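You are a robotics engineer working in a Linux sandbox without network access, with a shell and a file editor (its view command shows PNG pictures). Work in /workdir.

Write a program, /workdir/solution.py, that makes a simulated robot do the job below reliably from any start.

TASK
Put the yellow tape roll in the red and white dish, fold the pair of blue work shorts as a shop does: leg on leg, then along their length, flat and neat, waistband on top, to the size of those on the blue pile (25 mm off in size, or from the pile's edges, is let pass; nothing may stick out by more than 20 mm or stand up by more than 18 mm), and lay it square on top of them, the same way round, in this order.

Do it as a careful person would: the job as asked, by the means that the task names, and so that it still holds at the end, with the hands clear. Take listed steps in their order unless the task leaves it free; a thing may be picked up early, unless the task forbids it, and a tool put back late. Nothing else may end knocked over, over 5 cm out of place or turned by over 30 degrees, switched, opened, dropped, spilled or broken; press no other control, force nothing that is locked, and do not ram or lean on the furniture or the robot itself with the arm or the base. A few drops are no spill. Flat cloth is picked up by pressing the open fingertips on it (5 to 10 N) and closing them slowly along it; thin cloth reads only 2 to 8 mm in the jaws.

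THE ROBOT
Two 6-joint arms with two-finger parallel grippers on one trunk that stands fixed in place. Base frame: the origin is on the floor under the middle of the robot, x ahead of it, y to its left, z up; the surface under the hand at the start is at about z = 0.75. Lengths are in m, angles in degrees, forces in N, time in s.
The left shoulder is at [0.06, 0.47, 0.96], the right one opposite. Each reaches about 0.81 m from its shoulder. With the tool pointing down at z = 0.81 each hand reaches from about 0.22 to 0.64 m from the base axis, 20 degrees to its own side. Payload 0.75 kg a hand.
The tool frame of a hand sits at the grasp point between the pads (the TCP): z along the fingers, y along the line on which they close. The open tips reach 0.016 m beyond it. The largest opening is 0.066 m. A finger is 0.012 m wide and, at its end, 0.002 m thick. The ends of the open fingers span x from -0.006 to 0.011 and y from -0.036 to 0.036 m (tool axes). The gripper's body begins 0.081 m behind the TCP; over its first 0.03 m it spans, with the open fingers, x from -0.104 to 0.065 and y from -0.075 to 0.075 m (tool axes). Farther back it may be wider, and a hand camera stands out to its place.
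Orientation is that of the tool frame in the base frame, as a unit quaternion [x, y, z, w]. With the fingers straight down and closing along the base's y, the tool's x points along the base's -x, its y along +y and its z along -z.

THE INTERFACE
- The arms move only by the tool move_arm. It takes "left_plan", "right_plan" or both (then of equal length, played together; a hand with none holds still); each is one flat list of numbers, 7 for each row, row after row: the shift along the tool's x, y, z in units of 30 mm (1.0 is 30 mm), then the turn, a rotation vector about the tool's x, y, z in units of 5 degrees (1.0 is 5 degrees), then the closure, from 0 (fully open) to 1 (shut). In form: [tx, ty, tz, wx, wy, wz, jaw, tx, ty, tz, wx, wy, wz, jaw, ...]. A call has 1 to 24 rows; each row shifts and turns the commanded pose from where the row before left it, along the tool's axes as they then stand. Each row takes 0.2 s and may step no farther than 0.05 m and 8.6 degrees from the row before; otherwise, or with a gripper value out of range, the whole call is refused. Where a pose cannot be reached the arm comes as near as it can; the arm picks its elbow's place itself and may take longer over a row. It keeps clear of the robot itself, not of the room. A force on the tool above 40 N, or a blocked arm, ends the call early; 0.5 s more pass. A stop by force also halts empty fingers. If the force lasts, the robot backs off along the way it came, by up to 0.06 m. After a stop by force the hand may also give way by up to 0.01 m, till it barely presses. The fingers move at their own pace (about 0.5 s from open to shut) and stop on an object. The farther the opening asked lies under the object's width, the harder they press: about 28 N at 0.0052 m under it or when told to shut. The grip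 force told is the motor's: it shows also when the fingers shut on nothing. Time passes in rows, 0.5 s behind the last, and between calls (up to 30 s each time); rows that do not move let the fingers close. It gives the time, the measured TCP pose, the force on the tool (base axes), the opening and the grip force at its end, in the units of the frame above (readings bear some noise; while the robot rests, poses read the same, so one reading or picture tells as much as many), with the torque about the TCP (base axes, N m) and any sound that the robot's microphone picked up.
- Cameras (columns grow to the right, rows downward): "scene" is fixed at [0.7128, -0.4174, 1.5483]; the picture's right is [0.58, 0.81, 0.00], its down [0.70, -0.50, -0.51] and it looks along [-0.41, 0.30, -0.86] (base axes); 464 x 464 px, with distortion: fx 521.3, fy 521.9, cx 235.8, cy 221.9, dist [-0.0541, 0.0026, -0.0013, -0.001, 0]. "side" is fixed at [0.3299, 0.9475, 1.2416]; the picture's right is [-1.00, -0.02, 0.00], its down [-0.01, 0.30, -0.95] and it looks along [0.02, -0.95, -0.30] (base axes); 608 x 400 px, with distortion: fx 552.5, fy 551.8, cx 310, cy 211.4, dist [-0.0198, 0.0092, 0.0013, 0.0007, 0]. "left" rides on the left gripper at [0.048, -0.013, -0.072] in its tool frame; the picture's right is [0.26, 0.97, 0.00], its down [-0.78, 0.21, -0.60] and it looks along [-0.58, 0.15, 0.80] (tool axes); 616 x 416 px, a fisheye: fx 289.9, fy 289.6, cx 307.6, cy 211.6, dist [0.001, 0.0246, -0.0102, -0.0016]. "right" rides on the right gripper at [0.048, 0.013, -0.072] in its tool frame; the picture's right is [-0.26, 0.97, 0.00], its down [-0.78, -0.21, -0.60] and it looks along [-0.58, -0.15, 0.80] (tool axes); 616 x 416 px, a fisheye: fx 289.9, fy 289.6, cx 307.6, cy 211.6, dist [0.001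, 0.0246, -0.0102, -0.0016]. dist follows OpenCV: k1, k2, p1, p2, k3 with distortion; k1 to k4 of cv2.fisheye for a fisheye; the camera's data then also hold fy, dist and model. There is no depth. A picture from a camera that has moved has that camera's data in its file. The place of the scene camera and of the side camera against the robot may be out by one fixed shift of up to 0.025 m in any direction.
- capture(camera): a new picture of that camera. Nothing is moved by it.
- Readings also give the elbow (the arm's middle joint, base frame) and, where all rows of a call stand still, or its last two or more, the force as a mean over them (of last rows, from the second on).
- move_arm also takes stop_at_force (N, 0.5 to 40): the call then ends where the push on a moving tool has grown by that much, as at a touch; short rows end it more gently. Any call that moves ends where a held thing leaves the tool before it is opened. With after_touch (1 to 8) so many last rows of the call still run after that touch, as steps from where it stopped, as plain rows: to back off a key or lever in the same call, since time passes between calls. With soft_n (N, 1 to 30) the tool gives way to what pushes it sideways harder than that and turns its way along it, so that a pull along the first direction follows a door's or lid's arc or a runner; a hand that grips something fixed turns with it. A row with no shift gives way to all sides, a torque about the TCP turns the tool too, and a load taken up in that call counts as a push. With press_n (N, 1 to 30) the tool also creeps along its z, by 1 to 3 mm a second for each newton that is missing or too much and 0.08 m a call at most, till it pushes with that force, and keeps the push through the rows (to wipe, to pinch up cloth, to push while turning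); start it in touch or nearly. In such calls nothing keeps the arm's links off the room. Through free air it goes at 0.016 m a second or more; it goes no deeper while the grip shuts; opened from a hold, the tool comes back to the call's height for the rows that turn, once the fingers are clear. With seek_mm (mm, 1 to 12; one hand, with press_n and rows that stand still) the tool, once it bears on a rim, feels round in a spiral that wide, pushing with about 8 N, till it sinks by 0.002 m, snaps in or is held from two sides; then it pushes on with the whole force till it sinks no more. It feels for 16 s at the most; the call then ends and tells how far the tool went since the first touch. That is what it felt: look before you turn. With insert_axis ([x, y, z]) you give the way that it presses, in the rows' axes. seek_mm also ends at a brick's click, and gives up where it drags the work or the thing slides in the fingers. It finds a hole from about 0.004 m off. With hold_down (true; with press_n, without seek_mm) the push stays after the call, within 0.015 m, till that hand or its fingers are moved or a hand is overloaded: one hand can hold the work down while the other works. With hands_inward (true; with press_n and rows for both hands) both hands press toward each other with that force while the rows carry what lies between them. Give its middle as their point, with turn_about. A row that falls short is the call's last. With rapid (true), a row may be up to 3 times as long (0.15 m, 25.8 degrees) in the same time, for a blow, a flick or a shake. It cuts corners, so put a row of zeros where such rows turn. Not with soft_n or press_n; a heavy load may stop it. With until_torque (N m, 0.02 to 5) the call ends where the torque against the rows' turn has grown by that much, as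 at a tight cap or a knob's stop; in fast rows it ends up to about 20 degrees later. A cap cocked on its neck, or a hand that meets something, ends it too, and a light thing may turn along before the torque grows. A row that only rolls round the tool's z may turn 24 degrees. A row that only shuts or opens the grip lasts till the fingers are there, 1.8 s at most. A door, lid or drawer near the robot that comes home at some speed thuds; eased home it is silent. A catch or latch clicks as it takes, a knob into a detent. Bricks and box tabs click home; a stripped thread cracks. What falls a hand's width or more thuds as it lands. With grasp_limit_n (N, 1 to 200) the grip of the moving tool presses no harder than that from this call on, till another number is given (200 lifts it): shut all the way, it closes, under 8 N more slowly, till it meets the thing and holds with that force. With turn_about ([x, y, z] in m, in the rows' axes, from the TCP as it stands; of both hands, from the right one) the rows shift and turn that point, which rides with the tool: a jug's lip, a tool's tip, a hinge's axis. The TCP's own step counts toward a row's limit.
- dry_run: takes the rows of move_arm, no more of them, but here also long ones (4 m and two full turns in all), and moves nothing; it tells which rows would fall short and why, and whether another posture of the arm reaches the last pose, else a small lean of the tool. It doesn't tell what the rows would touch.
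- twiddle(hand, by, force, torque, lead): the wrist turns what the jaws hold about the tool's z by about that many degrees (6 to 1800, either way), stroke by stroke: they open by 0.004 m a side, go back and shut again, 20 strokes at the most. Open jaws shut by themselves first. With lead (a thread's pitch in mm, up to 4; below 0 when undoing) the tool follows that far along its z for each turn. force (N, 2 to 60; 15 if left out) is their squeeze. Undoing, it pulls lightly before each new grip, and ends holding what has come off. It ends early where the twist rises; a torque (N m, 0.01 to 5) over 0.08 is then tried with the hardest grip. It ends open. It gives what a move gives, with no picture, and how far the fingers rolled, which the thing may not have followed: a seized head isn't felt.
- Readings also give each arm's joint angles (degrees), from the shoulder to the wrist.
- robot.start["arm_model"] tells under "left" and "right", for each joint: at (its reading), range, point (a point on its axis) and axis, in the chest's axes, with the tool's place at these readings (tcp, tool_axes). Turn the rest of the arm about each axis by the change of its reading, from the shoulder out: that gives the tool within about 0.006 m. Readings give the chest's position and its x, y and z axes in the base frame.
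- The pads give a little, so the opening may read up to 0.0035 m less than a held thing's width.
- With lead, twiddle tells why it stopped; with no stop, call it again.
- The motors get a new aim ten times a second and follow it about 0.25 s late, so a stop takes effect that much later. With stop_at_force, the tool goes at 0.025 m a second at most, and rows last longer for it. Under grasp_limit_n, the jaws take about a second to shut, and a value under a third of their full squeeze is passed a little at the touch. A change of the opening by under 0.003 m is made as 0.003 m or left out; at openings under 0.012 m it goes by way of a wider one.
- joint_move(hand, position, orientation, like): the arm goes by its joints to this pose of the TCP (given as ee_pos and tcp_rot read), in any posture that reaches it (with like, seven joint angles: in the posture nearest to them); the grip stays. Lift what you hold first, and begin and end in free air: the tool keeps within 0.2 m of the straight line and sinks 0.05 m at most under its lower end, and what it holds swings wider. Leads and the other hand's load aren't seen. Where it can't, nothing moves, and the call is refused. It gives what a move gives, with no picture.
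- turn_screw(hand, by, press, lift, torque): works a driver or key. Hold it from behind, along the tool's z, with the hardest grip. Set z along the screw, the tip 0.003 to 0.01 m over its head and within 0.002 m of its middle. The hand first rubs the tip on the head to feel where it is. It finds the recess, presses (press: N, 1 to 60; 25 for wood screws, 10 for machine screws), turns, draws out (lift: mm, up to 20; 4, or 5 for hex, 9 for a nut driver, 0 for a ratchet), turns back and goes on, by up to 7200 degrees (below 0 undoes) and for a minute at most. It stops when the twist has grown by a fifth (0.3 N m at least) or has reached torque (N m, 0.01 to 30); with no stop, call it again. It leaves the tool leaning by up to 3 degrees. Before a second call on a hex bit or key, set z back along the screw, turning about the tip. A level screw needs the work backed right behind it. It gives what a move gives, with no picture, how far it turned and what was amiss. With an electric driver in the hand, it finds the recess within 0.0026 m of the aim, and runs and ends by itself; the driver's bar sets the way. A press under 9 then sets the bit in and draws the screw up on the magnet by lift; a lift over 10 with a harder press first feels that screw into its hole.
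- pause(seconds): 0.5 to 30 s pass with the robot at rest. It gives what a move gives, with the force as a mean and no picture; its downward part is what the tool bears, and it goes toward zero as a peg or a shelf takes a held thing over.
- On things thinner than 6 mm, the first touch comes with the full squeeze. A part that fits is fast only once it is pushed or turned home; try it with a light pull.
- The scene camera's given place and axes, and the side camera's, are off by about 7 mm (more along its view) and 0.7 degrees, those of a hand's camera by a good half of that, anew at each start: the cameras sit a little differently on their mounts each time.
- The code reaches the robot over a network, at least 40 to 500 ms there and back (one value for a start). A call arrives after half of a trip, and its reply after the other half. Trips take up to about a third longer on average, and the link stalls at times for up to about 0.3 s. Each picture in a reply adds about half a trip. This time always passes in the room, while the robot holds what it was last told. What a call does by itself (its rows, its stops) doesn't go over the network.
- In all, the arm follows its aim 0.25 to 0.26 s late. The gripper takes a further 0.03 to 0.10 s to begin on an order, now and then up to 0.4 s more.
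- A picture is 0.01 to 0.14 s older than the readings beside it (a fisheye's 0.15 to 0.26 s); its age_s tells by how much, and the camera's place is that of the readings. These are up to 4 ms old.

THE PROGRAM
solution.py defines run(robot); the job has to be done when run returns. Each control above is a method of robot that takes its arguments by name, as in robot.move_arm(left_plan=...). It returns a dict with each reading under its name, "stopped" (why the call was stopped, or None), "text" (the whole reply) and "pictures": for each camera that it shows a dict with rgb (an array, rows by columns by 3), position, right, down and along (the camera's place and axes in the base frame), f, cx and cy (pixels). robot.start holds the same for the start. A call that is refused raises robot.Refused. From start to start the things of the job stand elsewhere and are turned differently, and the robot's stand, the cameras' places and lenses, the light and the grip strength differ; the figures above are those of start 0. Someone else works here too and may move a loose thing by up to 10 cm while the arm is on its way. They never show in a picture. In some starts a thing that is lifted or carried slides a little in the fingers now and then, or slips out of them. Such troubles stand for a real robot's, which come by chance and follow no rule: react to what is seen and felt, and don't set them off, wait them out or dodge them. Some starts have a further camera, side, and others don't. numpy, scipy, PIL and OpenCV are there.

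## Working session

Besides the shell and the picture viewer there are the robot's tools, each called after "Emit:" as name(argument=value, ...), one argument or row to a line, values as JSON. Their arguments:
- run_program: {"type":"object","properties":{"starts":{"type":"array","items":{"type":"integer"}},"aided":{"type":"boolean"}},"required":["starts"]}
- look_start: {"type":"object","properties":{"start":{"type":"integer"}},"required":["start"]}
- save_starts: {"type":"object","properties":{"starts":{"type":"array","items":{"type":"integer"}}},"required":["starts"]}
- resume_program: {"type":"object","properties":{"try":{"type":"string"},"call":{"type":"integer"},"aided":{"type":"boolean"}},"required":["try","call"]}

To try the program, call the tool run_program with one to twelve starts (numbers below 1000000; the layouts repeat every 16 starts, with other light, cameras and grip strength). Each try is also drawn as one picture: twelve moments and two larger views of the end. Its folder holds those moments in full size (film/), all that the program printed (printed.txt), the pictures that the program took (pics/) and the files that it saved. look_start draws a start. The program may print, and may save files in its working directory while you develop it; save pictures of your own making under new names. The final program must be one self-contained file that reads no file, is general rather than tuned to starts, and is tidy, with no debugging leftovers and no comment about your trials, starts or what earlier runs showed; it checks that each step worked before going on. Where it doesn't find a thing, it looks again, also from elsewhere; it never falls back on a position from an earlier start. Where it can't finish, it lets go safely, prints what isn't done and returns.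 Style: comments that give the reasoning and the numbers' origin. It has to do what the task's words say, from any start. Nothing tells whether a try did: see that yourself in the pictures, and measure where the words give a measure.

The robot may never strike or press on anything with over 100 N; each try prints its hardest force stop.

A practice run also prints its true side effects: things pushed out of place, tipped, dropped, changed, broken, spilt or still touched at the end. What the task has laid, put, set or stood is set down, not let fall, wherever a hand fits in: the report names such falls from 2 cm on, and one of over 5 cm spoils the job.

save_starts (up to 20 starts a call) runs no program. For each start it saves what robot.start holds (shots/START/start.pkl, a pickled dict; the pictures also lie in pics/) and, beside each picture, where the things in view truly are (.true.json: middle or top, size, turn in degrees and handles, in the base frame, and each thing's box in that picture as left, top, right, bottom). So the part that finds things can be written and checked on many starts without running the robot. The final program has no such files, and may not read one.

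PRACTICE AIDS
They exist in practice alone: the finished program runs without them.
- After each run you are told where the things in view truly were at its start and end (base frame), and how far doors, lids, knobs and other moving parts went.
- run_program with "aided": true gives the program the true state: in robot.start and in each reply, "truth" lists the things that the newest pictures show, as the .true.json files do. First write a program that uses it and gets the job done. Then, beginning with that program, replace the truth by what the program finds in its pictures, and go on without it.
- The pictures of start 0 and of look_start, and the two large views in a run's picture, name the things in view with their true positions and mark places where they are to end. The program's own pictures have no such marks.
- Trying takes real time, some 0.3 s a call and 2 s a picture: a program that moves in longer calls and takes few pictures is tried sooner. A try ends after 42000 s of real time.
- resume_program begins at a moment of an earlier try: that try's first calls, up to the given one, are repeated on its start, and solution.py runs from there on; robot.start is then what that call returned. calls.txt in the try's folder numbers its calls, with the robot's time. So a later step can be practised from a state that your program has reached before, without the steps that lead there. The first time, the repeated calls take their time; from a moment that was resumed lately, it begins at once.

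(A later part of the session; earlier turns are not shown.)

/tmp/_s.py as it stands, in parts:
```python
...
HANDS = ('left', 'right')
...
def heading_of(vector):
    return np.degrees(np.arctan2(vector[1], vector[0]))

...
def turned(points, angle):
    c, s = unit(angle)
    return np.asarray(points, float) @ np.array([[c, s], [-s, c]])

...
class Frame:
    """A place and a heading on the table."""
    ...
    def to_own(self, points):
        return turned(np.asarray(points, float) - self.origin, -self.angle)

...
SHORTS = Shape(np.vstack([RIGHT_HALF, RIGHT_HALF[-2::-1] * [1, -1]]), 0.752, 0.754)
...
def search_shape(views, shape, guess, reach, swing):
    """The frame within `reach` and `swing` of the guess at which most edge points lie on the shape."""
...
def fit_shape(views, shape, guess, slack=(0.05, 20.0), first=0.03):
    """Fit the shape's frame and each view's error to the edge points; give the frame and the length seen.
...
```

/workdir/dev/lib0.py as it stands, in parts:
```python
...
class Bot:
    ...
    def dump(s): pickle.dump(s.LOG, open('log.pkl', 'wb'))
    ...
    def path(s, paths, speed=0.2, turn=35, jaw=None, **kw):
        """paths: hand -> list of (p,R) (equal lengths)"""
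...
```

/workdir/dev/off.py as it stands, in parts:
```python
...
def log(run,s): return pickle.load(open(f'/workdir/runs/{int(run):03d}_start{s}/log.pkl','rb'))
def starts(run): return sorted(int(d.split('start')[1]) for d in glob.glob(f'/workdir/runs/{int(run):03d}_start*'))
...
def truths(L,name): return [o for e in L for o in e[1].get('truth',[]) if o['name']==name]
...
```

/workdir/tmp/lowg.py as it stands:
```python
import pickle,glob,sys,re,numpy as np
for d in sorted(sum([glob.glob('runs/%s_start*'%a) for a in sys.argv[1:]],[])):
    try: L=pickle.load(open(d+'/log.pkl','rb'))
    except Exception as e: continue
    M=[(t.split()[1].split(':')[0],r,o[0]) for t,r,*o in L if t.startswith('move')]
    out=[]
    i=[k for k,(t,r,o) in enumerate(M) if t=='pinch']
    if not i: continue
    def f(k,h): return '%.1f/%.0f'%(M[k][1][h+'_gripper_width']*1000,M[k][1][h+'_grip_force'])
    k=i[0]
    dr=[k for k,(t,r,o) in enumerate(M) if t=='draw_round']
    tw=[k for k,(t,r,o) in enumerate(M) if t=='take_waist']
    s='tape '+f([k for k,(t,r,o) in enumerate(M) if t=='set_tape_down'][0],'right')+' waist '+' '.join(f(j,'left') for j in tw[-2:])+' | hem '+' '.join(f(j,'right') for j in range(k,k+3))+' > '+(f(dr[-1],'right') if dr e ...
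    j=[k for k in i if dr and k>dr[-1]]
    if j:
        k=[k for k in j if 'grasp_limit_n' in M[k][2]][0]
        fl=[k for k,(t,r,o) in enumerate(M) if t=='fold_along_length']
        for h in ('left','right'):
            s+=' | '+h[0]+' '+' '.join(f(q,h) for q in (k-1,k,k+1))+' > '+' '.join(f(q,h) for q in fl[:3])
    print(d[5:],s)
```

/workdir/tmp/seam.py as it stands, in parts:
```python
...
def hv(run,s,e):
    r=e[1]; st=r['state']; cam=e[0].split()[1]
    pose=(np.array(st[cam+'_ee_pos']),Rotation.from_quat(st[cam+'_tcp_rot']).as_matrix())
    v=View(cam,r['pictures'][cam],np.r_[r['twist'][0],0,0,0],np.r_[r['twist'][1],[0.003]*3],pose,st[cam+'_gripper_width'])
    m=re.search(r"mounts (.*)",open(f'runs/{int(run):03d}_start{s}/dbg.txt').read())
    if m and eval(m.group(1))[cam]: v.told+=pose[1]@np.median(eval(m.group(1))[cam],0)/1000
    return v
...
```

```bash
cd /workdir; python3 tmp/fin.py 029 | cut -c1-230; python3 tmp/tow3.py 029; python3 tmp/hemgap.py 029 | cut -c1-200; python3 tmp/lowg.py 029
```

```text
== 79  pile moved [-14, 7] 4.0 fit err [1, 3] -0.3 
   ext [[192, -317, 8], [290, -28, 12], [20, 1, 9], [-20, -265, 15]] hemL,R [155, -319, -3] [192, -317, 8] waistR,L [271, -222, 4] [266, -217, 17] neck [290, -28, 12]
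    releas 23/48, find_s 19/46, placed 21/35, pat 21/26, pat 21/25, pat 22/25, pat 23/26, pat 18/25, pat 17/25
== 80  pile moved [0, 0] 0.0 fit err [-4, 1] -0.4 
   ext [[190, -313, 8], [275, -16, 14], [8, -7, 18], [-11, -299, -2]] hemL,R [144, -329, -22] [190, -313, 8] waistR,L [272, -197, 5] [262, -212, 9] neck [275, -22, 21]
    releas 18/31, find_s 17/24, placed 11/34, pat 11/26, pat 11/25, pat 9/25, pat 9/24
== 82  pile moved [0, 0] 0.0 fit err [8, 0] 0.2 
   ext [[201, -313, 5], [275, -13, 9], [3, -10, 15], [-8, -284, 10]] hemL,R [168, -320, -1] [201, -313, 5] waistR,L [282, -199, 4] [266, -206, 14] neck [274, -16, 18]
    releas 22/27, find_s 19/28, placed 16/36, pat 17/30, pat 17/29, pat 17/26, pat 18/26, pat 14/26, pat 14/25
== 83  pile moved [-9, 7] 1.0 fit err [9, 3] -0.6 
   ext [[187, -324, 3], [272, 1, 14], [8, -5, 16], [-5, -284, -3]] hemL,R [154, -320, 8] [187, -324, 3] waistR,L [289, -191, 3] [269, -191, 16] neck [272, 1, 14]
    releas 19/50, find_s 19/47, placed 30/40, pat 31/31, pat 30/30, pat 16/26, pat 16/24
== 84  pile moved [-3, 2] 1.0 fit err [2, 2] 0.5 
   ext [[187, -324, 5], [263, 5, 9], [0, -13, 12], [-1, -298, -3]] hemL,R [154, -330, -2] [187, -324, 5] waistR,L [287, -180, 3] [267, -196, 16] neck [262, -2, 16]
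    releas 20/38, find_s 19/38, placed 26/36, pat 27/29, pat 27/27, pat 16/26, pat 16/25
== 87  pile moved [-5, 4] 1.0 fit err [-6, 3] 0.8 
   ext [[276, -22, 17], [11, -1, 19], [-8, -296, 2], [192, -308, 6]] hemL,R [147, -333, -8] [192, -308, 6] waistR,L [260, -209, 4] [263, -211, 16] neck [276, -22, 17]
    releas 17/36, find_s 16/23, placed 16/34, pat 16/26, pat 17/26, pat 17/24, pat 16/24, pat 16/23
== 90  pile moved [0, 0] 0.0 fit err [1, -3] -0.2 
   ext [[270, -8, 9], [4, 0, 19], [-9, -264, 8], [213, -302, 0]] hemL,R [181, -300, 2] [213, -302, 0] waistR,L [269, -202, 5] [256, -202, 15] neck [270, -8, 9]
    releas 18/40, find_s 16/40, placed 15/36, pat 15/28, pat 16/28, pat 18/25, pat 15/25
== 91  pile moved [0, 0] 0.0 fit err [5, 0] 0.1 
   ext [[268, -7, 13], [-1, -13, 13], [-10, -299, 3], [194, -318, 5]] hemL,R [147, -323, -22] [194, -318, 5] waistR,L [275, -196, 4] [268, -202, 15] neck [268, -7, 13]
    releas 21/39, find_s 20/39, placed 19/35, pat 19/32, pat 21/32, pat 21/25, pat 16/25, pat 15/25
== 92  pile moved [-23, 17] 4.0 fit err [1, 2] -0.1 
   ext [[195, -303, 7], [284, -10, 8], [20, 6, 17], [-1, -289, -3]] hemL,R [151, -324, -11] [195, -303, 7] waistR,L [274, -193, 3] [267, -216, 9] neck [283, -20, 12]
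    releas 20/33, find_s 18/24, placed 10/35, pat 10/24, pat 10/25, pat 9/24, pat 9/22
== 93  pile moved [-1, 1] 0.0 fit err [1, 0] 0.0 
   ext [[172, -323, 4], [277, -15, 12], [9, 2, 18], [-14, -280, 4]] hemL,R [172, -323, 4] [191, -302, 7] waistR,L [272, -186, 6] [253, -209, 20] neck [275, -30, 22]
    releas 22/34, find_s 22/25, placed 20/35, pat 21/26, pat 21/25, pat 20/24
== 94  pile moved [0, 0] 0.0 fit err [-1, 5] -0.6 
   ext [[219, -303, 5], [240, 21, 6], [7, 3, 17], [-5, -275, 9]] hemL,R [188, -329, -4] [219, -303, 5] waistR,L [259, -156, 2] [249, -181, 9] neck [241, 16, 15]
    releas 24/31, find_s 20/25, placed 14/37, pat 14/26, pat 15/24, pat 15/23, pat 9/23
== 97  pile moved [-1, 2] 0.0 fit err [6, -4] -0.2 
   ext [[276, -33, 15], [-3, -14, 12], [-16, -284, 14], [206, -296, 5]] hemL,R [175, -320, 13] [206, -296, 5] waistR,L [266, -217, 4] [252, -230, 12] neck [275, -39, 23]
    releas 22/42, find_s 18/42, placed 14/37, pat 14/27, pat 13/27, pat 12/27, pat 12/24
79 pile 0.442 0.519  5 angle -2.4 (-0.6) centre [-14, 5] [-12, 1] tcp [3, -30] res [[-1,-6],[-10,6],[0,-3],[0,-7],[12,10]] moved [0, 0, 0, 16, 16, 16, 16]
80 pile 0.358 0.531  2 angle -1.1 (-1.5) centre [-5, -6] [-4, -6] tcp [21, -43] res [[6,0],[-7,-11],[1,-8],[0,8],[0,10]] moved 
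82 pile 0.372 0.513  4 angle -0.4 (1.0) centre [-2, -2] [4, -4] tcp [26, -47] res [[0,-4],[-10,3],[-1,-7],[5,2],[6,6]] moved 
83 pile 0.395 0.512  3 angle 0.5 (-0.0) centre [-10, 9] [-8, 8] tcp [10, -30] res [[5,-3],[-6,-1],[-3,7],[13,6],[-8,-8]] moved [0, 0, 0, 11, 11, 11, 11]
84 pile 0.386 0.521  1 angle 3.2 (2.9) centre [-8, 1] [-6, 1] tcp [14, -41] res [[7,-2],[-5,-6],[-3,1],[14,13],[-12,-7]] moved [0, 0, 0, 4, 4, 4, 4]
87 pile 0.353 0.547  1 angle -1.1 (-1.2) centre [-10, -1] [-9, -1] tcp [16, -44] res [[7,4],[-1,-12],[0,-6],[-11,-2],[5,16]] moved [0, 0, 0, 6, 6, 6, 6]
90 pile 0.463 0.520  0 angle -0.8 (-0.9) centre [-3, 7] [1, 6] tcp [20, -45] res [[0,-5],[-9,12],[-6,-7],[-6,-9],[20,10]] moved 
91 pile 0.454 0.536 -4 angle 1.1 (1.3) centre [-7, -5] [-3, -5] tcp [21, -43] res [[4,-1],[-9,-6],[2,1],[3,3],[0,3]] moved 
92 pile 0.376 0.515  0 angle 1.7 (1.7) centre [-21, 20] [-20, 20] tcp [-2, -30] res [[8,3],[-2,-12],[-1,-11],[-5,7],[1,14]] moved [0, 0, 0, 29, 29, 29, 29]
93 pile 0.385 0.527  2 angle -2.3 (-2.5) centre [-7, 3] [-4, 4] tcp [22, -43] res [[4,-2],[-8,-4],[-1,-21],[1,14],[4,14]] moved 
94 pile 0.490 0.530  6 angle 4.4 (4.5) centre [-8, 19] [-5, 19] tcp [22, -35] res [[23,-2],[-11,3],[-15,-5],[-13,13],[17,-10]] moved 
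97 pile 0.389 0.516  0 angle -1.7 (-1.1) centre [-7, -6] [-5, -7] tcp [21, -47] res [[-5,-6],[-10,4],[2,-21],[-4,-8],[18,32]] moved [0, 0, 0, 3, 3, 3, 3]
029_start79 tw [-3. -3. -2.] fiterr [ -5. -10.] pinch [ 26. -36.] z772 w4.6 w2 3.5 |c-tip| 22 hand [32. 45.] rel [25. 51.] gap [15. 10.] z774 waist [-5.  6.]
029_start80 tw [-0. -0.  2.] fiterr [-0.  1.] pinch [ 30. -25.] z772 w5.6 w2 3.6 |c-tip| 21 hand [38. 48.] rel [38. 35.] gap [ 28. -11.] z771 waist [1. 6.]
029_start82 tw [-0.  2.  4.] fiterr [-1.  9.] pinch [ 27. -14.] z769 w6.8 w2 3.4 |c-tip| 16 hand [37. 54.] rel [24. 48.] gap [13. 16.] z778 waist [-10.  -1.]
029_start83 tw [-5. -3.  1.] fiterr [-5. -6.] pinch [ 28. -32.] z776 w3.3 w2 3.3 |c-tip| 18 hand [27. 46.] rel [30. 53.] gap [25. 15.] z778 waist [-7.  8.]
029_start84 tw [-3. -0.  2.] fiterr [-3. 10.] pinch [ 30. -15.] z772 w4.2 w2 2.9 |c-tip| 21 hand [28. 47.] rel [19. 39.] gap [6. 5.] z773 waist [-11.  -5.]
029_start87 tw [-0. -1. -0.] fiterr [-1. -4.] pinch [ 31. -29.] z768 w8.2 w2 3.7 |c-tip| 26 hand [36. 46.] rel [24. 12.] gap [ 28. -17.] z757 waist [0. 3.]
029_start90 tw [ 3.  3. -1.] fiterr [ 5. 10.] pinch [ 35. -17.] z769 w3.8 w2 2.6 |c-tip| 31 hand [40. 51.] rel [22. 48.] gap [15. 13.] z778 waist [-7.  9.]
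029_start91 tw [ 0.  1. -0.] fiterr [-1. -1.] pinch [ 32. -24.] z768 w4.3 w2 3.3 |c-tip| 26 hand [35. 48.] rel [23. 31.] gap [13.  1.] z773 waist [-3.  7.]
029_start92 tw [ 0. -0.  3.] fiterr [-1. -3.] pinch [ 31. -30.] z766 w3.4 w2 3.4 |c-tip| 23 hand [34. 46.] rel [25.  7.] gap [ 24. -11.] z770 waist [4. 1.]
029_start93 tw [ 4.  0. -1.] fiterr [ 6. -2.] pinch [ 38. -31.] z769 w3.8 w2 3.6 |c-tip| 33 hand [34. 42.] rel [23. 47.] gap [ 5. -5.] z774 waist [-13.  -7.]
029_start94 tw [ 6.  2. -0.] fiterr [11. -6.] pinch [ 42. -34.] z767 w3.8 w2 3.8 |c-tip| 36 hand [35. 42.] rel [20. 48.] gap [ 7. -4.] z775 waist [ -6. -12.]
029_start97 tw [ 4. -0.  4.] fiterr [  3. -11.] pinch [ 36. -40.] z766 w2.3 w2 2.3 |c-tip| 34 hand [36. 41.] rel [16. 30.] gap [  7. -11.] z754 waist [-7. -8.]Traceback (most recent call last):
  File "/workdir/tmp/lowg.py", line 16, in <module>
    k=[k for k in j if 'grasp_limit_n' in M[k][2]][0]
      ~~~~~~~~~~~~~~~~~~~~~~~~~~~~~~~~~~~~~~~~~~~~^^^
IndexError: list index out of range
```

```bash
cd /workdir; cat tmp/tow3.py | head -40; cat dev/mkres.py; cat dev/var.sh; cat > tmp/dlat.py <<'E'
import sys,re; sys.path.insert(0,'dev')
from off import *
mm=lambda a:np.round(np.array(a)*1000).astype(int).tolist()
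rows=[]
for run in map(int,sys.argv[1:]):
  for s in starts(run):
    try: L=log(run,s)
    except Exception: continue
    P=[o for o in truths(L,'folded pair of blue work shorts') if o['centre'][2]>0.77]
    D=[e for e in L if e[0].startswith('move draw_onto_pile')]
    if not D: continue
    fr=lambda o:Frame(np.array(o['centre'][:2])+turned([-0.139,0.1585],o['yaw']+90),o['yaw']+90)
    p0=fr(P[0]); moved=np.linalg.norm(np.array(P[-1]['centre'][:2])-P[0]['centre'][:2])
    pts=[(p0.to_own(np.array(e[1]['left_ee_pos'][:2])),e[1]['left_ee_pos'][2]) for e in D]
    b=[q for q,z in pts if z>0.88][-1]; e_=[q for q,z in pts if z<0.86 and q[0]<0.1][0]
    d=(e_-b)/np.linalg.norm(e_-b); c=np.array([0.267,-0.196])-b
    lat=-(d[0]*c[1]-d[1]*c[0])
    # shorts at the bend
    k=[e for e in D if e[1]['left_ee_pos'][2]>0.88][-1]
    o=[o for o in k[1].get('truth',[]) if o['name'].startswith('pair')]
    oc=[mm(p0.to_own(np.array(q[:2]))-b) for q in o[0]['own_corners'][:3]+[o[0]['neck']]] if o else ''
    rows.append((lat,'%d/%d lay %2d lat %.0f way %.1f zb %.0f moved %.0f'%(run,s,s%16,lat*1000,heading_of(d),k[1]['left_ee_pos'][2]*1000,moved*1000),oc))
for r in sorted(rows): print(r[1],r[2])
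E
python3 tmp/dlat.py 27 29
```

```text
import sys,re; sys.path.insert(0,'dev')
from off import *
run=int(sys.argv[1]); mm=lambda a:np.round(np.array(a)*1000).astype(int).tolist()
NOM=np.array([(0.004,-0.004),(0.004,-0.285),(0.276,-0.006),(0.278,-0.197),(0.198,-0.317)])
def rigid(A,B):
    a=A-A.mean(0);b=B-B.mean(0); ang=np.degrees(np.arctan2((a[:,0]*b[:,1]-a[:,1]*b[:,0]).sum(),(a*b).sum())); return ang,B.mean(0)-A.mean(0),turned(b,-ang)-a
fr=lambda o:Frame(np.array(o['centre'][:2])+turned([-0.139,0.1585],o['yaw']+90),o['yaw']+90)
def marks(o,p):
    E=p.to_own(np.array(o['corners'])[:,:2]); C=p.to_own(np.array(o['own_corners']+[o['neck']])[:,:2])
    near=lambda q:E[np.linalg.norm(E-q,axis=1).argmin()]
    return np.array([near(NOM[0]),near(NOM[1]),C[4],C[2],C[1]])
if __name__=='__main__':
  for s in starts(run):
    L=log(run,s); P=[o for o in truths(L,'folded pair of blue work shorts') if o['centre'][2]>0.77]; p=fr(P[0])
    moved=[]
    for e in L:
        for o in e[1].get('truth',[]):
            if o['name'].startswith('folded') and o['centre'][2]>0.77 and 'right' in e[0]: moved.append(int(round(1000*np.linalg.norm(np.array(o['centre'])-P[0]['centre']))))
    S={e[0].split()[2]:o for e in L if e[0].startswith('cap') for o in e[1].get('truth',[]) if o['name'].startswith('pair')}
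    if 'placed' not in S: print(s,'-'); continue
    a,c,res=rigid(NOM,marks(list(S.values())[-1],p)); a0,c0,_=rigid(NOM,marks(S['placed'],p))
    rel=[e for e in L if e[0].startswith('move draw_onto_pile') and e[1]['left_gripper_width']>0.02][0][1]['left_ee_pos']
    print(s,'pile %.3f %.3f %2.0f'%(*P[0]['centre'][:2],p.angle),'angle %.1f (%.1f)'%(a,a0),'centre',mm(c),mm(c0),'tcp',mm(p.to_own(rel[:2])),'res',str(mm(res)).replace(', ',','),'moved',moved[-11:-4] if max(moved)>1 else '')
"""mkres.py run start body.py -> dev/res.py : resume variant from the find_grip capture"""
import sys,re; sys.path.insert(0,'/workdir/dev'); sys.path.insert(0,'/workdir/tmp')
from off import *
from seam import fitof
run,s=int(sys.argv[1]),int(sys.argv[2]); L=log(run,s); txt=open(f'/workdir/runs/{run:03d}_start{s}/dbg.txt').read()
tw={h:[e[1]['twist'] for e in L if e[0].startswith('cap '+h)][-1] for h in HANDS}
pl={h:[e[1]['state'][h+'_ee_pos'] for e in L if e[0].startswith('cap '+h)][-1] for h in HANDS}
m=eval(re.search(r"mounts (.*)",txt).group(1)); p=fitof(txt,'PILE')
grip=re.search(r"== find_grip \[ *(\S+) +(\S+) *\]",txt).groups()
call=re.search(r"(\d+) cap left find_grip",txt).group(1)
l=lambda a:np.round(a,4).tolist()
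out=f'''
def _resume(robot):
    robot.start = dict(robot.start, pictures={{}})
    arms = Arms(robot)
    arms.twists = {{h: [tuple(map(np.array, t))] for h, t in { {h:(l(pl[h]),l(tw[h][0]),l(tw[h][1])) for h in HANDS} }.items()}}
    arms.mounts = {{h: [np.array(x) / 1000 for x in v] for h, v in {m}.items()}}
    arms.opening['left'] = 0.0
    return arms, Frame({l(p.origin)}, {p.angle}), np.array([{grip[0]}, {grip[1]}])
def _report(arms, tag):
    snap(arms, tag, 'right')
    o = _T.get('folded pair of blue work shorts'); print(tag, np.round(arms.place('left'), 3), 'pile', o and (o['centre'][:2], o['yaw']))
'''
open('/workdir/dev/res.py','w').write(out+open(sys.argv[3]).read()+'\nrun = _wrap_run(_body)\n')
print('call',call)
#!/bin/bash
# var.sh run start body "settings"
cd /workdir; (echo "$4"; cat $3) > tmp/body.py; python dev/mkres.py $1 $2 tmp/body.py && dev/build.sh dev/res.py && python -c "import ast;ast.parse(open('solution.py').read())"
27/71 lay  7 lat -60 way -43.9 zb 887 moved 0 [[167, -270], [212, -246], [278, -134], [253, 46]]
29/87 lay  7 lat -27 way -36.3 zb 886 moved 6 [[133, -286], [177, -261], [244, -160], [255, 27]]
29/80 lay  0 lat -17 way -35.0 zb 882 moved 0 [[128, -287], [174, -272], [255, -156], [259, 20]]
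27/70 lay  6 lat -11 way -34.8 zb 883 moved 0 [[176, -280], [194, -271], [252, -142], [241, 40]]
29/90 lay 10 lat -6 way -32.2 zb 882 moved 0 [[167, -257], [199, -258], [256, -156], [259, 35]]
29/93 lay 13 lat 1 way -31.5 zb 884 moved 1 [[155, -281], [174, -260], [255, -143], [259, 14]]
27/76 lay 12 lat 14 way -29.8 zb 883 moved 0 [[161, -279], [193, -271], [272, -158], [261, 37]]
27/69 lay  5 lat 17 way -29.5 zb 884 moved 0 [[174, -294], [207, -271], [273, -131], [246, 47]]
29/91 lay 11 lat 18 way -27.9 zb 881 moved 0 [[132, -282], [180, -277], [262, -153], [254, 35]]
29/79 lay 15 lat 20 way -28.1 zb 882 moved 16 [[156, -280], [192, -275], [264, -175], [270, 20]]
29/92 lay 12 lat 20 way -27.3 zb 883 moved 29 [[146, -274], [189, -250], [260, -135], [258, 39]]
29/84 lay  4 lat 23 way -26.3 zb 880 moved 4 [[144, -284], [177, -278], [275, -131], [244, 47]]
27/74 lay 10 lat 31 way -26.8 zb 882 moved 1 [[174, -267], [210, -247], [267, -145], [256, 38]]
29/97 lay  1 lat 32 way -24.3 zb 885 moved 2 [[156, -270], [187, -244], [247, -166], [256, 12]]
29/94 lay 14 lat 32 way -26.3 zb 881 moved 0 [[175, -294], [207, -268], [245, -121], [226, 52]]
29/83 lay  3 lat 35 way -25.6 zb 882 moved 11 [[144, -281], [177, -284], [277, -149], [259, 40]]
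27/75 lay 11 lat 40 way -26.2 zb 881 moved 0 [[174, -273], [193, -266], [265, -133], [246, 54]]
29/82 lay  2 lat 43 way -22.5 zb 881 moved 0 [[150, -274], [183, -267], [265, -151], [258, 35]]
27/68 lay  4 lat 45 way -22.8 zb 881 moved 1 [[178, -280], [213, -258], [280, -129], [246, 60]]
27/78 lay 14 lat 46 way -24.4 zb 881 moved 0 [[183, -270], [220, -277], [272, -138], [229, 56]]
27/77 lay 13 lat 49 way -22.2 zb 881 moved 3 [[149, -280], [199, -240], [255, -141], [255, 33]]
27/72 lay  8 lat 61 way -20.8 zb 883 moved 1 [[145, -290], [190, -270], [266, -140], [251, 50]]
27/67 lay  3 lat 63 way -20.1 zb 880 moved 1 [[169, -266], [194, -263], [277, -165], [267, 32]]
```

```bash
cd /workdir; sed -i 's/b=\[q for q,z in pts if z>0.88\]\[-1\]/b=[q for q,z in pts if z>0.87 and q[0]>0.15][0]/; s/k=\[e for e in D if e\[1\]\[.left_ee_pos.\]\[2\]>0.88\]\[-1\]/k=[e for e,(q,z) in zip(D,pts) if z>0.87 and q[0]>0.15][0]/' tmp/dlat.py; python3 tmp/dlat.py 27 29; grep "draw_onto_pile\|follow_pile\|PILE_CORNER" runs/029_start92/dbg.txt | cut -c1-220
```

```text
27/78 lay 14 lat -25 way 151.0 zb 896 moved 0 [[-191, -146], [-183, -222], [-34, -232], [139, -142]]
27/75 lay 11 lat -10 way 146.6 zb 895 moved 0 [[-166, -161], [-165, -221], [-7, -236], [153, -137]]
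27/74 lay 10 lat -8 way 148.3 zb 890 moved 1 [[-166, -182], [-143, -243], [-22, -252], [135, -161]]
29/94 lay 14 lat -2 way 147.1 zb 901 moved 0 [[-203, -184], [-168, -215], [-11, -208], [138, -123]]
27/72 lay  8 lat 1 way 145.0 zb 892 moved 1 [[-208, -187], [-170, -226], [-18, -245], [149, -152]]
27/67 lay  3 lat 3 way 145.0 zb 894 moved 1 [[-175, -193], [-164, -222], [-38, -258], [139, -172]]
29/79 lay 15 lat 11 way 145.1 zb 894 moved 16 [[-211, -167], [-193, -211], [-65, -250], [118, -189]]
27/77 lay 13 lat 11 way 144.8 zb 896 moved 3 [[-187, -194], [-120, -233], [-3, -237], [146, -148]]
27/68 lay  4 lat 12 way 144.5 zb 896 moved 1 [[-153, -165], [-133, -248], [18, -242], [164, -127]]
27/69 lay  5 lat 12 way 144.1 zb 896 moved 0 [[-166, -163], [-139, -245], [21, -236], [160, -128]]
27/76 lay 12 lat 15 way 143.7 zb 894 moved 0 [[-172, -195], [-148, -236], [-3, -252], [161, -149]]
29/90 lay 10 lat 17 way 145.2 zb 894 moved 0 [[-145, -143], [-156, -229], [-38, -244], [136, -164]]
27/70 lay  6 lat 17 way 143.7 zb 895 moved 0 [[-157, -222], [-140, -239], [6, -229], [152, -124]]
29/83 lay  3 lat 21 way 141.8 zb 895 moved 11 [[-194, -168], [-189, -212], [-21, -254], [144, -166]]
29/91 lay 11 lat 22 way 142.8 zb 895 moved 0 [[-203, -183], [-161, -223], [-9, -240], [151, -143]]
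27/71 lay  7 lat 23 way 144.1 zb 896 moved 0 [[-146, -215], [-98, -249], [37, -249], [172, -138]]
29/82 lay  2 lat 26 way 141.6 zb 899 moved 0 [[-192, -178], [-172, -216], [-24, -245], [141, -164]]
29/84 lay  4 lat 29 way 142.0 zb 897 moved 4 [[-183, -186], [-162, -220], [19, -241], [159, -138]]
29/97 lay  1 lat 31 way 141.5 zb 896 moved 2 [[-176, -189], [-137, -214], [-37, -238], [126, -174]]
29/93 lay 13 lat 31 way 141.3 zb 896 moved 1 [[-175, -196], [-151, -210], [-4, -236], [134, -164]]
29/92 lay 12 lat 35 way 140.4 zb 898 moved 29 [[-166, -147], [-137, -213], [7, -231], [155, -140]]
29/87 lay  7 lat 43 way 140.2 zb 894 moved 6 [[-171, -196], [-123, -229], [6, -240], [165, -141]]
29/80 lay  0 lat 43 way 139.3 zb 902 moved 0 [[-177, -184], [-130, -217], [22, -229], [164, -129]]
105 t=138.2(3058) draw_onto_pile:1138 move L n=10 p=[0.523 0.417 0.898] d=[-2 -1 -2] F=[-12   0  -2] w=0.0061 g=20  
106 t=142.2(3349) draw_onto_pile:1138 move L n=17 p=[0.285 0.613 0.835] d=[ 6 -3  2] F=[6 1 1] w=0.0061 g=21  
107 cap left follow_pile:1123 corners [[0.392, 0.353, 0.751], [0.435, 0.352, 0.767], [0.515, 0.458, 0.758], [0.513, 0.436, 0.766]] top 0.846 neck [0.538, 0.627, 0.783] ext [[0.536, 0.633, 0.775], [0.286, 0.652, 0.825], [
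    fit PILE_CORNER guess [0.21  0.698] -2.1 -> [0.208 0.691] -0.5 seen 0.16 left w=[-1.4  0.3  1.1] dp=[ 0.  0. -0.]
== follow_pile [0.214 0.687] -0.14978964269428785
108 t=143.7(3462) draw_onto_pile:1142 move L n=3 p=[0.241 0.643 0.823] d=[4 0 1] F=[ 8  4 -3] w=0.0061 g=20  
109 t=144.6(3534) draw_onto_pile:1143 settle L n=1 p=[0.236 0.643 0.822] d=[0 1 0] F=[ 9  5 -4] w=0.0065 g=20  
110 t=145.7(3595) draw_onto_pile:1144 grip L n=1 p=[0.235 0.644 0.822] d=[-1  1  0] F=[ 5  5 -5] w=0.0333 g=0  
111 t=146.7(3646) draw_onto_pile:1145 move L n=2 p=[0.23  0.642 0.883] d=[-7 -1 -4] F=[-1  1 -8] w=0.0333 g=0  
== draw_onto_pile [0.214 0.687] -0.14978964269428785
```

```bash
cd /workdir; cat dev/off.py; sed -n 1,30p tmp/seam.py; grep -c . runs/029_start94/dbg.txt; grep "pinch\|lift:\|fit " runs/029_start94/dbg.txt | cut -c1-200 | tail -32
```

```text
"""offline helpers: load the program's vision on logged pictures"""
import sys,pickle,glob,json,numpy as np,cv2,time
exec(open('/workdir/src/a_base.py').read()+open('/workdir/src/b_vision.py').read())
np.set_printoptions(precision=1,suppress=True,linewidth=200)
def log(run,s): return pickle.load(open(f'/workdir/runs/{int(run):03d}_start{s}/log.pkl','rb'))
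def starts(run): return sorted(int(d.split('start')[1]) for d in glob.glob(f'/workdir/runs/{int(run):03d}_start*'))
def entry(L,cam,tag): return [e for e in L if e[0]==f'cap {cam} {tag}'][-1]
def view(L,cam,tag,error=np.zeros(6),sd=4.0):
    r=entry(L,cam,tag)[1]; st=r['state']
    if cam in HANDS: return View(cam,r['pictures'][cam],error,[np.radians(sd)]*3+[0.004]*3,(np.array(st[cam+'_ee_pos']),Rotation.from_quat(st[cam+'_tcp_rot']).as_matrix()),st[cam+'_gripper_width'])
    return View(cam,r['pictures'][cam],error,[np.radians(0.8)]*3+[0.015]*3)
def truths(L,name): return [o for e in L for o in e[1].get('truth',[]) if o['name']==name]
def pile_truth(L):
    o=max(truths(L,'folded pair of blue work shorts'),key=lambda o:o['centre'][2]); a=o['yaw_deg' if 'yaw_deg' in o else [k for k in o if 'turn' in k or 'yaw' in k][0]]+90
    return Frame(np.array(o['centre'][:2])+turned([-0.139,0.1585],a),a)
import sys,re; sys.path.insert(0,'dev'); sys.path.insert(0,'tmp')
from off import *
from mont import mont
def fitof(txt,name,i=-1):
    m=re.findall(r"fit %s guess .*? -> \[ *(-?[\d.]+) +(-?[\d.]+) *\] (-?[\d.]+) seen ([\d.]+)"%name,txt)
    return Frame(list(map(float,m[i][:2])),float(m[i][2])) if m else None
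fr=lambda o:Frame(np.array(o['centre'][:2])+turned([-0.139,0.1585],o['yaw']+90),o['yaw']+90)
def hv(run,s,e):
    r=e[1]; st=r['state']; cam=e[0].split()[1]
    pose=(np.array(st[cam+'_ee_pos']),Rotation.from_quat(st[cam+'_tcp_rot']).as_matrix())
    v=View(cam,r['pictures'][cam],np.r_[r['twist'][0],0,0,0],np.r_[r['twist'][1],[0.003]*3],pose,st[cam+'_gripper_width'])
    m=re.search(r"mounts (.*)",open(f'runs/{int(run):03d}_start{s}/dbg.txt').read())
    if m and eval(m.group(1))[cam]: v.told+=pose[1]@np.median(eval(m.group(1))[cam],0)/1000
    return v
def grid(view,frame,us,vs,z):
    U,V=np.meshgrid(us,vs); P=frame.to_base(np.stack([U,V],-1)); c,t=view.place(view.error)
    Z=np.broadcast_to(z,U.shape)
    return view.pixels((np.concatenate([P,Z[...,None]],-1)-c)@t).astype(np.float32)
if __name__=='__main__':
    run=int(sys.argv[1]); ims=[]
    for s in starts(run):
        L=log(run,s); txt=open(f'runs/{run:03d}_start{s}/dbg.txt').read()
        es=[e for e in L if re.match('cap left '+sys.argv[2],e[0])]
        if not es: continue
        e=es[-1]; v=hv(run,s,e); p=fitof(txt,'PILE')
        us=np.arange(-0.06,0.34,0.001); vs=np.arange(0.05,-0.13,-0.001)
        px=grid(v,p,us,vs,0.788)
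        im=cv2.remap(cv2.cvtColor(np.asarray(e[1]['pictures']['left']['rgb']),cv2.COLOR_RGB2BGR),px[...,0],px[...,1],cv2.INTER_CUBIC)
        im=np.clip(im*(170/np.percentile(im[...,0],90)),0,255).astype(np.uint8)
        Q=lambda q:(int((q[0]+0.06)*1000),int((0.05-q[1])*1000))
233
    fit SHORTS guess [0.185 0.069] 12.0 -> [0.217 0.023] -1.1 seen 1.59 left w=[-4.8  2.4  0.2] dp=[-0.  0.  0.]
    fit SHORTS guess [ 0.22 -0.04] 0.0 -> [0.221 0.013] 0.4 seen 1.46 right w=[7.7 1.3 0.1] dp=[-0. -0.  1.]
    fit SHORTS guess [0.219 0.018] -0.3 -> [0.226 0.018] -0.5 seen 1.82 left w=[-4.8  2.4  1. ] dp=[-0. -1.  1.] right w=[ 7.8  1.3 -0.7] dp=[-0.  1.  1.]
    fit SHORTS guess [0.226 0.018] -0.5 -> [0.226 0.018] -0.5 seen 1.70 scene w=[ 0.  -0.5  0.2] dp=[ 2. 16.  2.]
    fit SHORTS guess [ 0.261 -0.025] 6.0 -> [0.225 0.013] -0.3 seen 1.41 left w=[-1.4  4.4  1.1] dp=[ 0. -0. -3.]
    fit SHORTS guess [0.26 0.04] 0.0 -> [0.239 0.02 ] -0.8 seen 1.52 right w=[ 6.7  2.5 -0.8] dp=[ 0.  0. -3.]
    fit SHORTS guess [0.232 0.016] -0.6 -> [0.228 0.014] 0.0 seen 1.87 left w=[-1.2  4.4  1.7] dp=[ 1.  1. -2.] right w=[ 6.6  3.3 -0.1] dp=[-1. -1. -2.]
    fit SHORTS guess [0.228 0.014] 0.0 -> [0.228 0.014] 0.0 seen 1.68 scene w=[-0.1 -0.6  0.2] dp=[ 2. 15.  2.]
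    fit WAIST_CORNER guess [0.672 0.217] 5.0 -> [0.673 0.215] 5.1 seen 0.20 left w=[-2.4  3.5  1.3] dp=[-0.  0. -0.]
 43 t=56.6(606) lift:684 move L n=1 p=[0.648 0.189 0.802] d=[-3 -1 -8] F=[-2  0 -5] w=0.0029 g=20  
    fit HEM_CORNER guess [0.234 0.095] 43.0 -> [0.236 0.094] 42.0 seen 0.12 right w=[ 6.4  2.4 -0.3] dp=[-0.  0. -0.]
 49 t=66.7(1009) pinch:680 shut R n=2 p=[0.278 0.093 0.767] d=[4 2 0] F=[ 5 14 12] w=0.0038 g=33 press_n=7 
 51 t=69.5(1164) lift:684 move R n=3 p=[0.279 0.094 0.788] d=[ 1  1 -9] F=[ 5 14 -1] w=0.0035 g=19  SHORT right row 3 (row 3: joint 2 at its end (1 is at the shoulder); short by 0.022 m and 0.0 degree
    fit LOWER_HALF guess [ 0.132 -0.071] 54.6 -> [ 0.123 -0.068] 51.2 seen 0.75 scene w=[-0.1 -0.6  0.2] dp=[ 3. 15.  2.]
    fit PILE guess [0.34 0.69] 0.0 -> [0.335 0.68 ] 5.4 seen 0.90 left w=[-4.7  2.6  1.1] dp=[0. 0. 1.]
    fit STRIP guess [ 0.135 -0.08 ] 51.2 -> [ 0.135 -0.082] 52.1 seen 1.40 left w=[-1.   3.7  2. ] dp=[1. 4. 4.] right w=[ 5.8  2.9 -1.1] dp=[-0. -4.  0.] scene w=[-0.2 -0.6  0.4] dp=[ 0. 15.  3.]
 91 t=132.5(2519) pinch:680 shut L n=3 p=[0.289 0.057 0.774] d=[ 0 -4 -2] F=[-3  2 13] w=0.0023 g=20 press_n=8 
 91 t=132.5(2519) pinch:680 shut R n=3 p=[ 0.464 -0.065  0.766] d=[4 6 0] F=[-6 -5 10] w=0.0061 g=27 press_n=8 
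 93 t=134.9(2603) lift:684 move L n=3 p=[0.29  0.058 0.8  ] d=[ 1  2 -4] F=[ 1  3 -6] w=0.0023 g=20  
 93 t=134.9(2603) lift:684 move R n=3 p=[ 0.465 -0.062  0.79 ] d=[ 2  3 -5] F=[-4 -4 -6] w=0.0061 g=27  
 98 t=141.4(2947) pinch_fold:1045 grip L n=3 p=[0.294 0.061 0.775] d=[5 1 2] F=[ 3  4 11] w=0.0647 g=0 press_n=8 
103 t=150.3(3540) pinch:680 shut L n=3 p=[0.292 0.057 0.775] d=[ 2 -4 -1] F=[-2  6 12] w=0.0058 g=21 press_n=10 
105 t=153.0(3671) lift:684 move L n=2 p=[0.293 0.057 0.803] d=[ 2  1 -1] F=[-1  3 -8] w=0.0055 g=20  
110 t=159.6(4054) pinch_fold:1045 grip L n=3 p=[0.294 0.06  0.775] d=[4 0 0] F=[ 4 -1 13] w=0.0650 g=0 press_n=10 
115 t=168.5(4582) pinch:680 shut L n=3 p=[0.291 0.056 0.774] d=[ 2 -4 -1] F=[-3  3 17] w=0.0099 g=20 press_n=12 
117 t=171.4(4695) lift:684 move L n=3 p=[0.293 0.055 0.805] d=[ 2 -1  0] F=[ 2 -3 -6] w=0.0081 g=19  
    fit TRAILING_SIDES guess [0.42  0.353] -36.8 -> [0.424 0.356] -38.2 seen 0.50 right w=[ 6.6  2.8 -0.1] dp=[-0. -0.  0.] scene w=[-0.1 -0.6  0.3] dp=[ 3. 16.  3.]
    fit PILE_CORNER guess [0.335 0.681] 4.4 -> [0.336 0.684] 3.8 seen 0.23 left w=[-3.4  2.9  1.5] dp=[-0. -0. -0.]
    fit HEAP guess [0.336 0.68 ] 5.4 -> [0.327 0.683] 9.1 seen 0.75 left w=[-4.1  2.3  0.4] dp=[ 1. -0. -2.]
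```

```bash
cd /workdir; cat > tmp/piv.py <<'E'
import sys,re,pickle; sys.path.insert(0,'dev'); sys.path.insert(0,'tmp')
from off import *
from seam import hv
out=[]
for run in (27,29):
  for s in starts(run):
    L=log(run,s)
    for k,e in enumerate([e for e in L if re.match('cap (left|right) survey',e[0])]):
        v=hv(run,s,e); cam=v.camera
        v.doubt=np.r_[np.radians([4,4,4]),[0.003]*3]
        f,_=fit_shape([v],SHORTS,search_shape([v],SHORTS,Frame((0.26,0),0),0.2,24),slack=(0.15,20),first=0.06)
        v.error[2]-=np.radians(f.angle); v.doubt=np.r_[np.radians([4,4,4]),[0.02]*3]
        f,seen=fit_shape([v],SHORTS,Frame((0.223,0.02),0),slack=(0.0001,0.01),first=0.05)
        out.append((run,s,k,cam,np.degrees(v.error[:3]),v.error[3:]*1000,seen,v.doubt))
pickle.dump(out,open('tmp/piv.pkl','wb'))
for cam in HANDS:
  for ks in ((0,1),(2,3)):
    R=[o for o in out if o[3]==cam and o[2] in ks and o[6]>1.2]
    W=np.array([o[4] for o in R]); D=np.array([o[5] for o in R])
    A=np.c_[W,np.ones(len(W))]; X=np.linalg.lstsq(A,D,rcond=None)[0]
    print(cam,ks,len(R),'sd raw',D.std(0),'sd res',(D-A@X).std(0),'doubt',np.mean([o[7][3:] for o in R],0)*1000); print(np.round(X.T,2).tolist())
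for o in out:
    if o[2]>=2 and o[1]%16 in(14,3,13,1,11): print(o[:4],o[4],o[5])
E
timeout 560 python3 tmp/piv.py
```

```text
left (0, 1) 23 sd raw [1.2 3.9 3. ] sd res [1.1 3.1 2.8] doubt [11.8  3.  10.3]
[[-0.19, -0.01, -0.17, -1.51], [0.73, 0.06, -0.49, 2.42], [-0.19, -0.05, -0.44, 11.97]]
left (2, 3) 23 sd raw [2.  5.3 1.6] sd res [0.8 3.8 1.4] doubt [5.1 2.8 2.8]
[[0.78, 0.22, 0.12, -1.75], [1.02, 1.83, -0.46, 3.88], [-0.27, 0.06, -0.09, -3.07]]
right (0, 1) 24 sd raw [2.3 2.7 3.4] sd res [1.7 0.7 3.3] doubt [5.9 2.2 7.1]
[[-0.48, 0.23, -0.14, 3.46], [0.83, -0.69, -0.08, -0.37], [-0.13, -0.22, -0.21, -0.66]]
right (2, 3) 23 sd raw [3.2 2.1 1.8] sd res [1.  1.  1.7] doubt [4.8 2.9 3.3]
[[-0.95, 0.09, 0.16, 0.72], [0.94, -1.64, -0.04, 1.19], [0.06, -0.2, 0.16, -2.8]]
(27, 67, 2, 'left') [ 2.8 -0.5  1.2] [ 0.5  6.2 -5.6]
(27, 67, 3, 'right') [-4.3 -4.2  0.4] [ 3.6  4.3 -4.2]
(27, 75, 2, 'left') [-0.1 -0.8  3.8] [-0.7  2.4  0.2]
(27, 75, 3, 'right') [ 0.9  0.3 -0.5] [ 1.3  0.6 -1.2]
(27, 77, 2, 'left') [-1.1 -0.4 -0.3] [-4.3  0.1 -3.9]
(27, 77, 3, 'right') [ 4.2  0.8 -0.5] [-3.3  3.7 -3.1]
(27, 78, 2, 'left') [-1.4  4.4  1.2] [-2.2 11.1 -2.5]
(27, 78, 3, 'right') [7.  3.8 0.3] [-5.   1.8 -4.3]
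(29, 83, 2, 'left') [ 2.7 -0.8  1.7] [-0.8 12.3 -2.3]
(29, 83, 3, 'right') [-5.1 -3.7  0.7] [ 5.9  4.1 -1.9]
(29, 91, 2, 'left') [-0.2 -0.3  3.2] [-1.3  0.4 -1. ]
(29, 91, 3, 'right') [ 0.6  0.5 -0.7] [-0.4  1.1 -3.1]
(29, 93, 2, 'left') [-1.  -0.6 -0.4] [-4.2  5.1 -3.1]
(29, 93, 3, 'right') [ 4.3  0.7 -0.4] [-3.1  3.5 -3.4]
(29, 94, 2, 'left') [-1.3  4.8  1.5] [-0.8  7.2 -2.3]
(29, 94, 3, 'right') [6.8 3.5 0. ] [-5.7  2.6 -3.3]
(29, 97, 2, 'left') [ 2.3 -1.6 -2.8] [ 0.4  2.3 -2.5]
(29, 97, 3, 'right') [4.7 0.3 4.7] [-2.9  5.6 -2.7]
```

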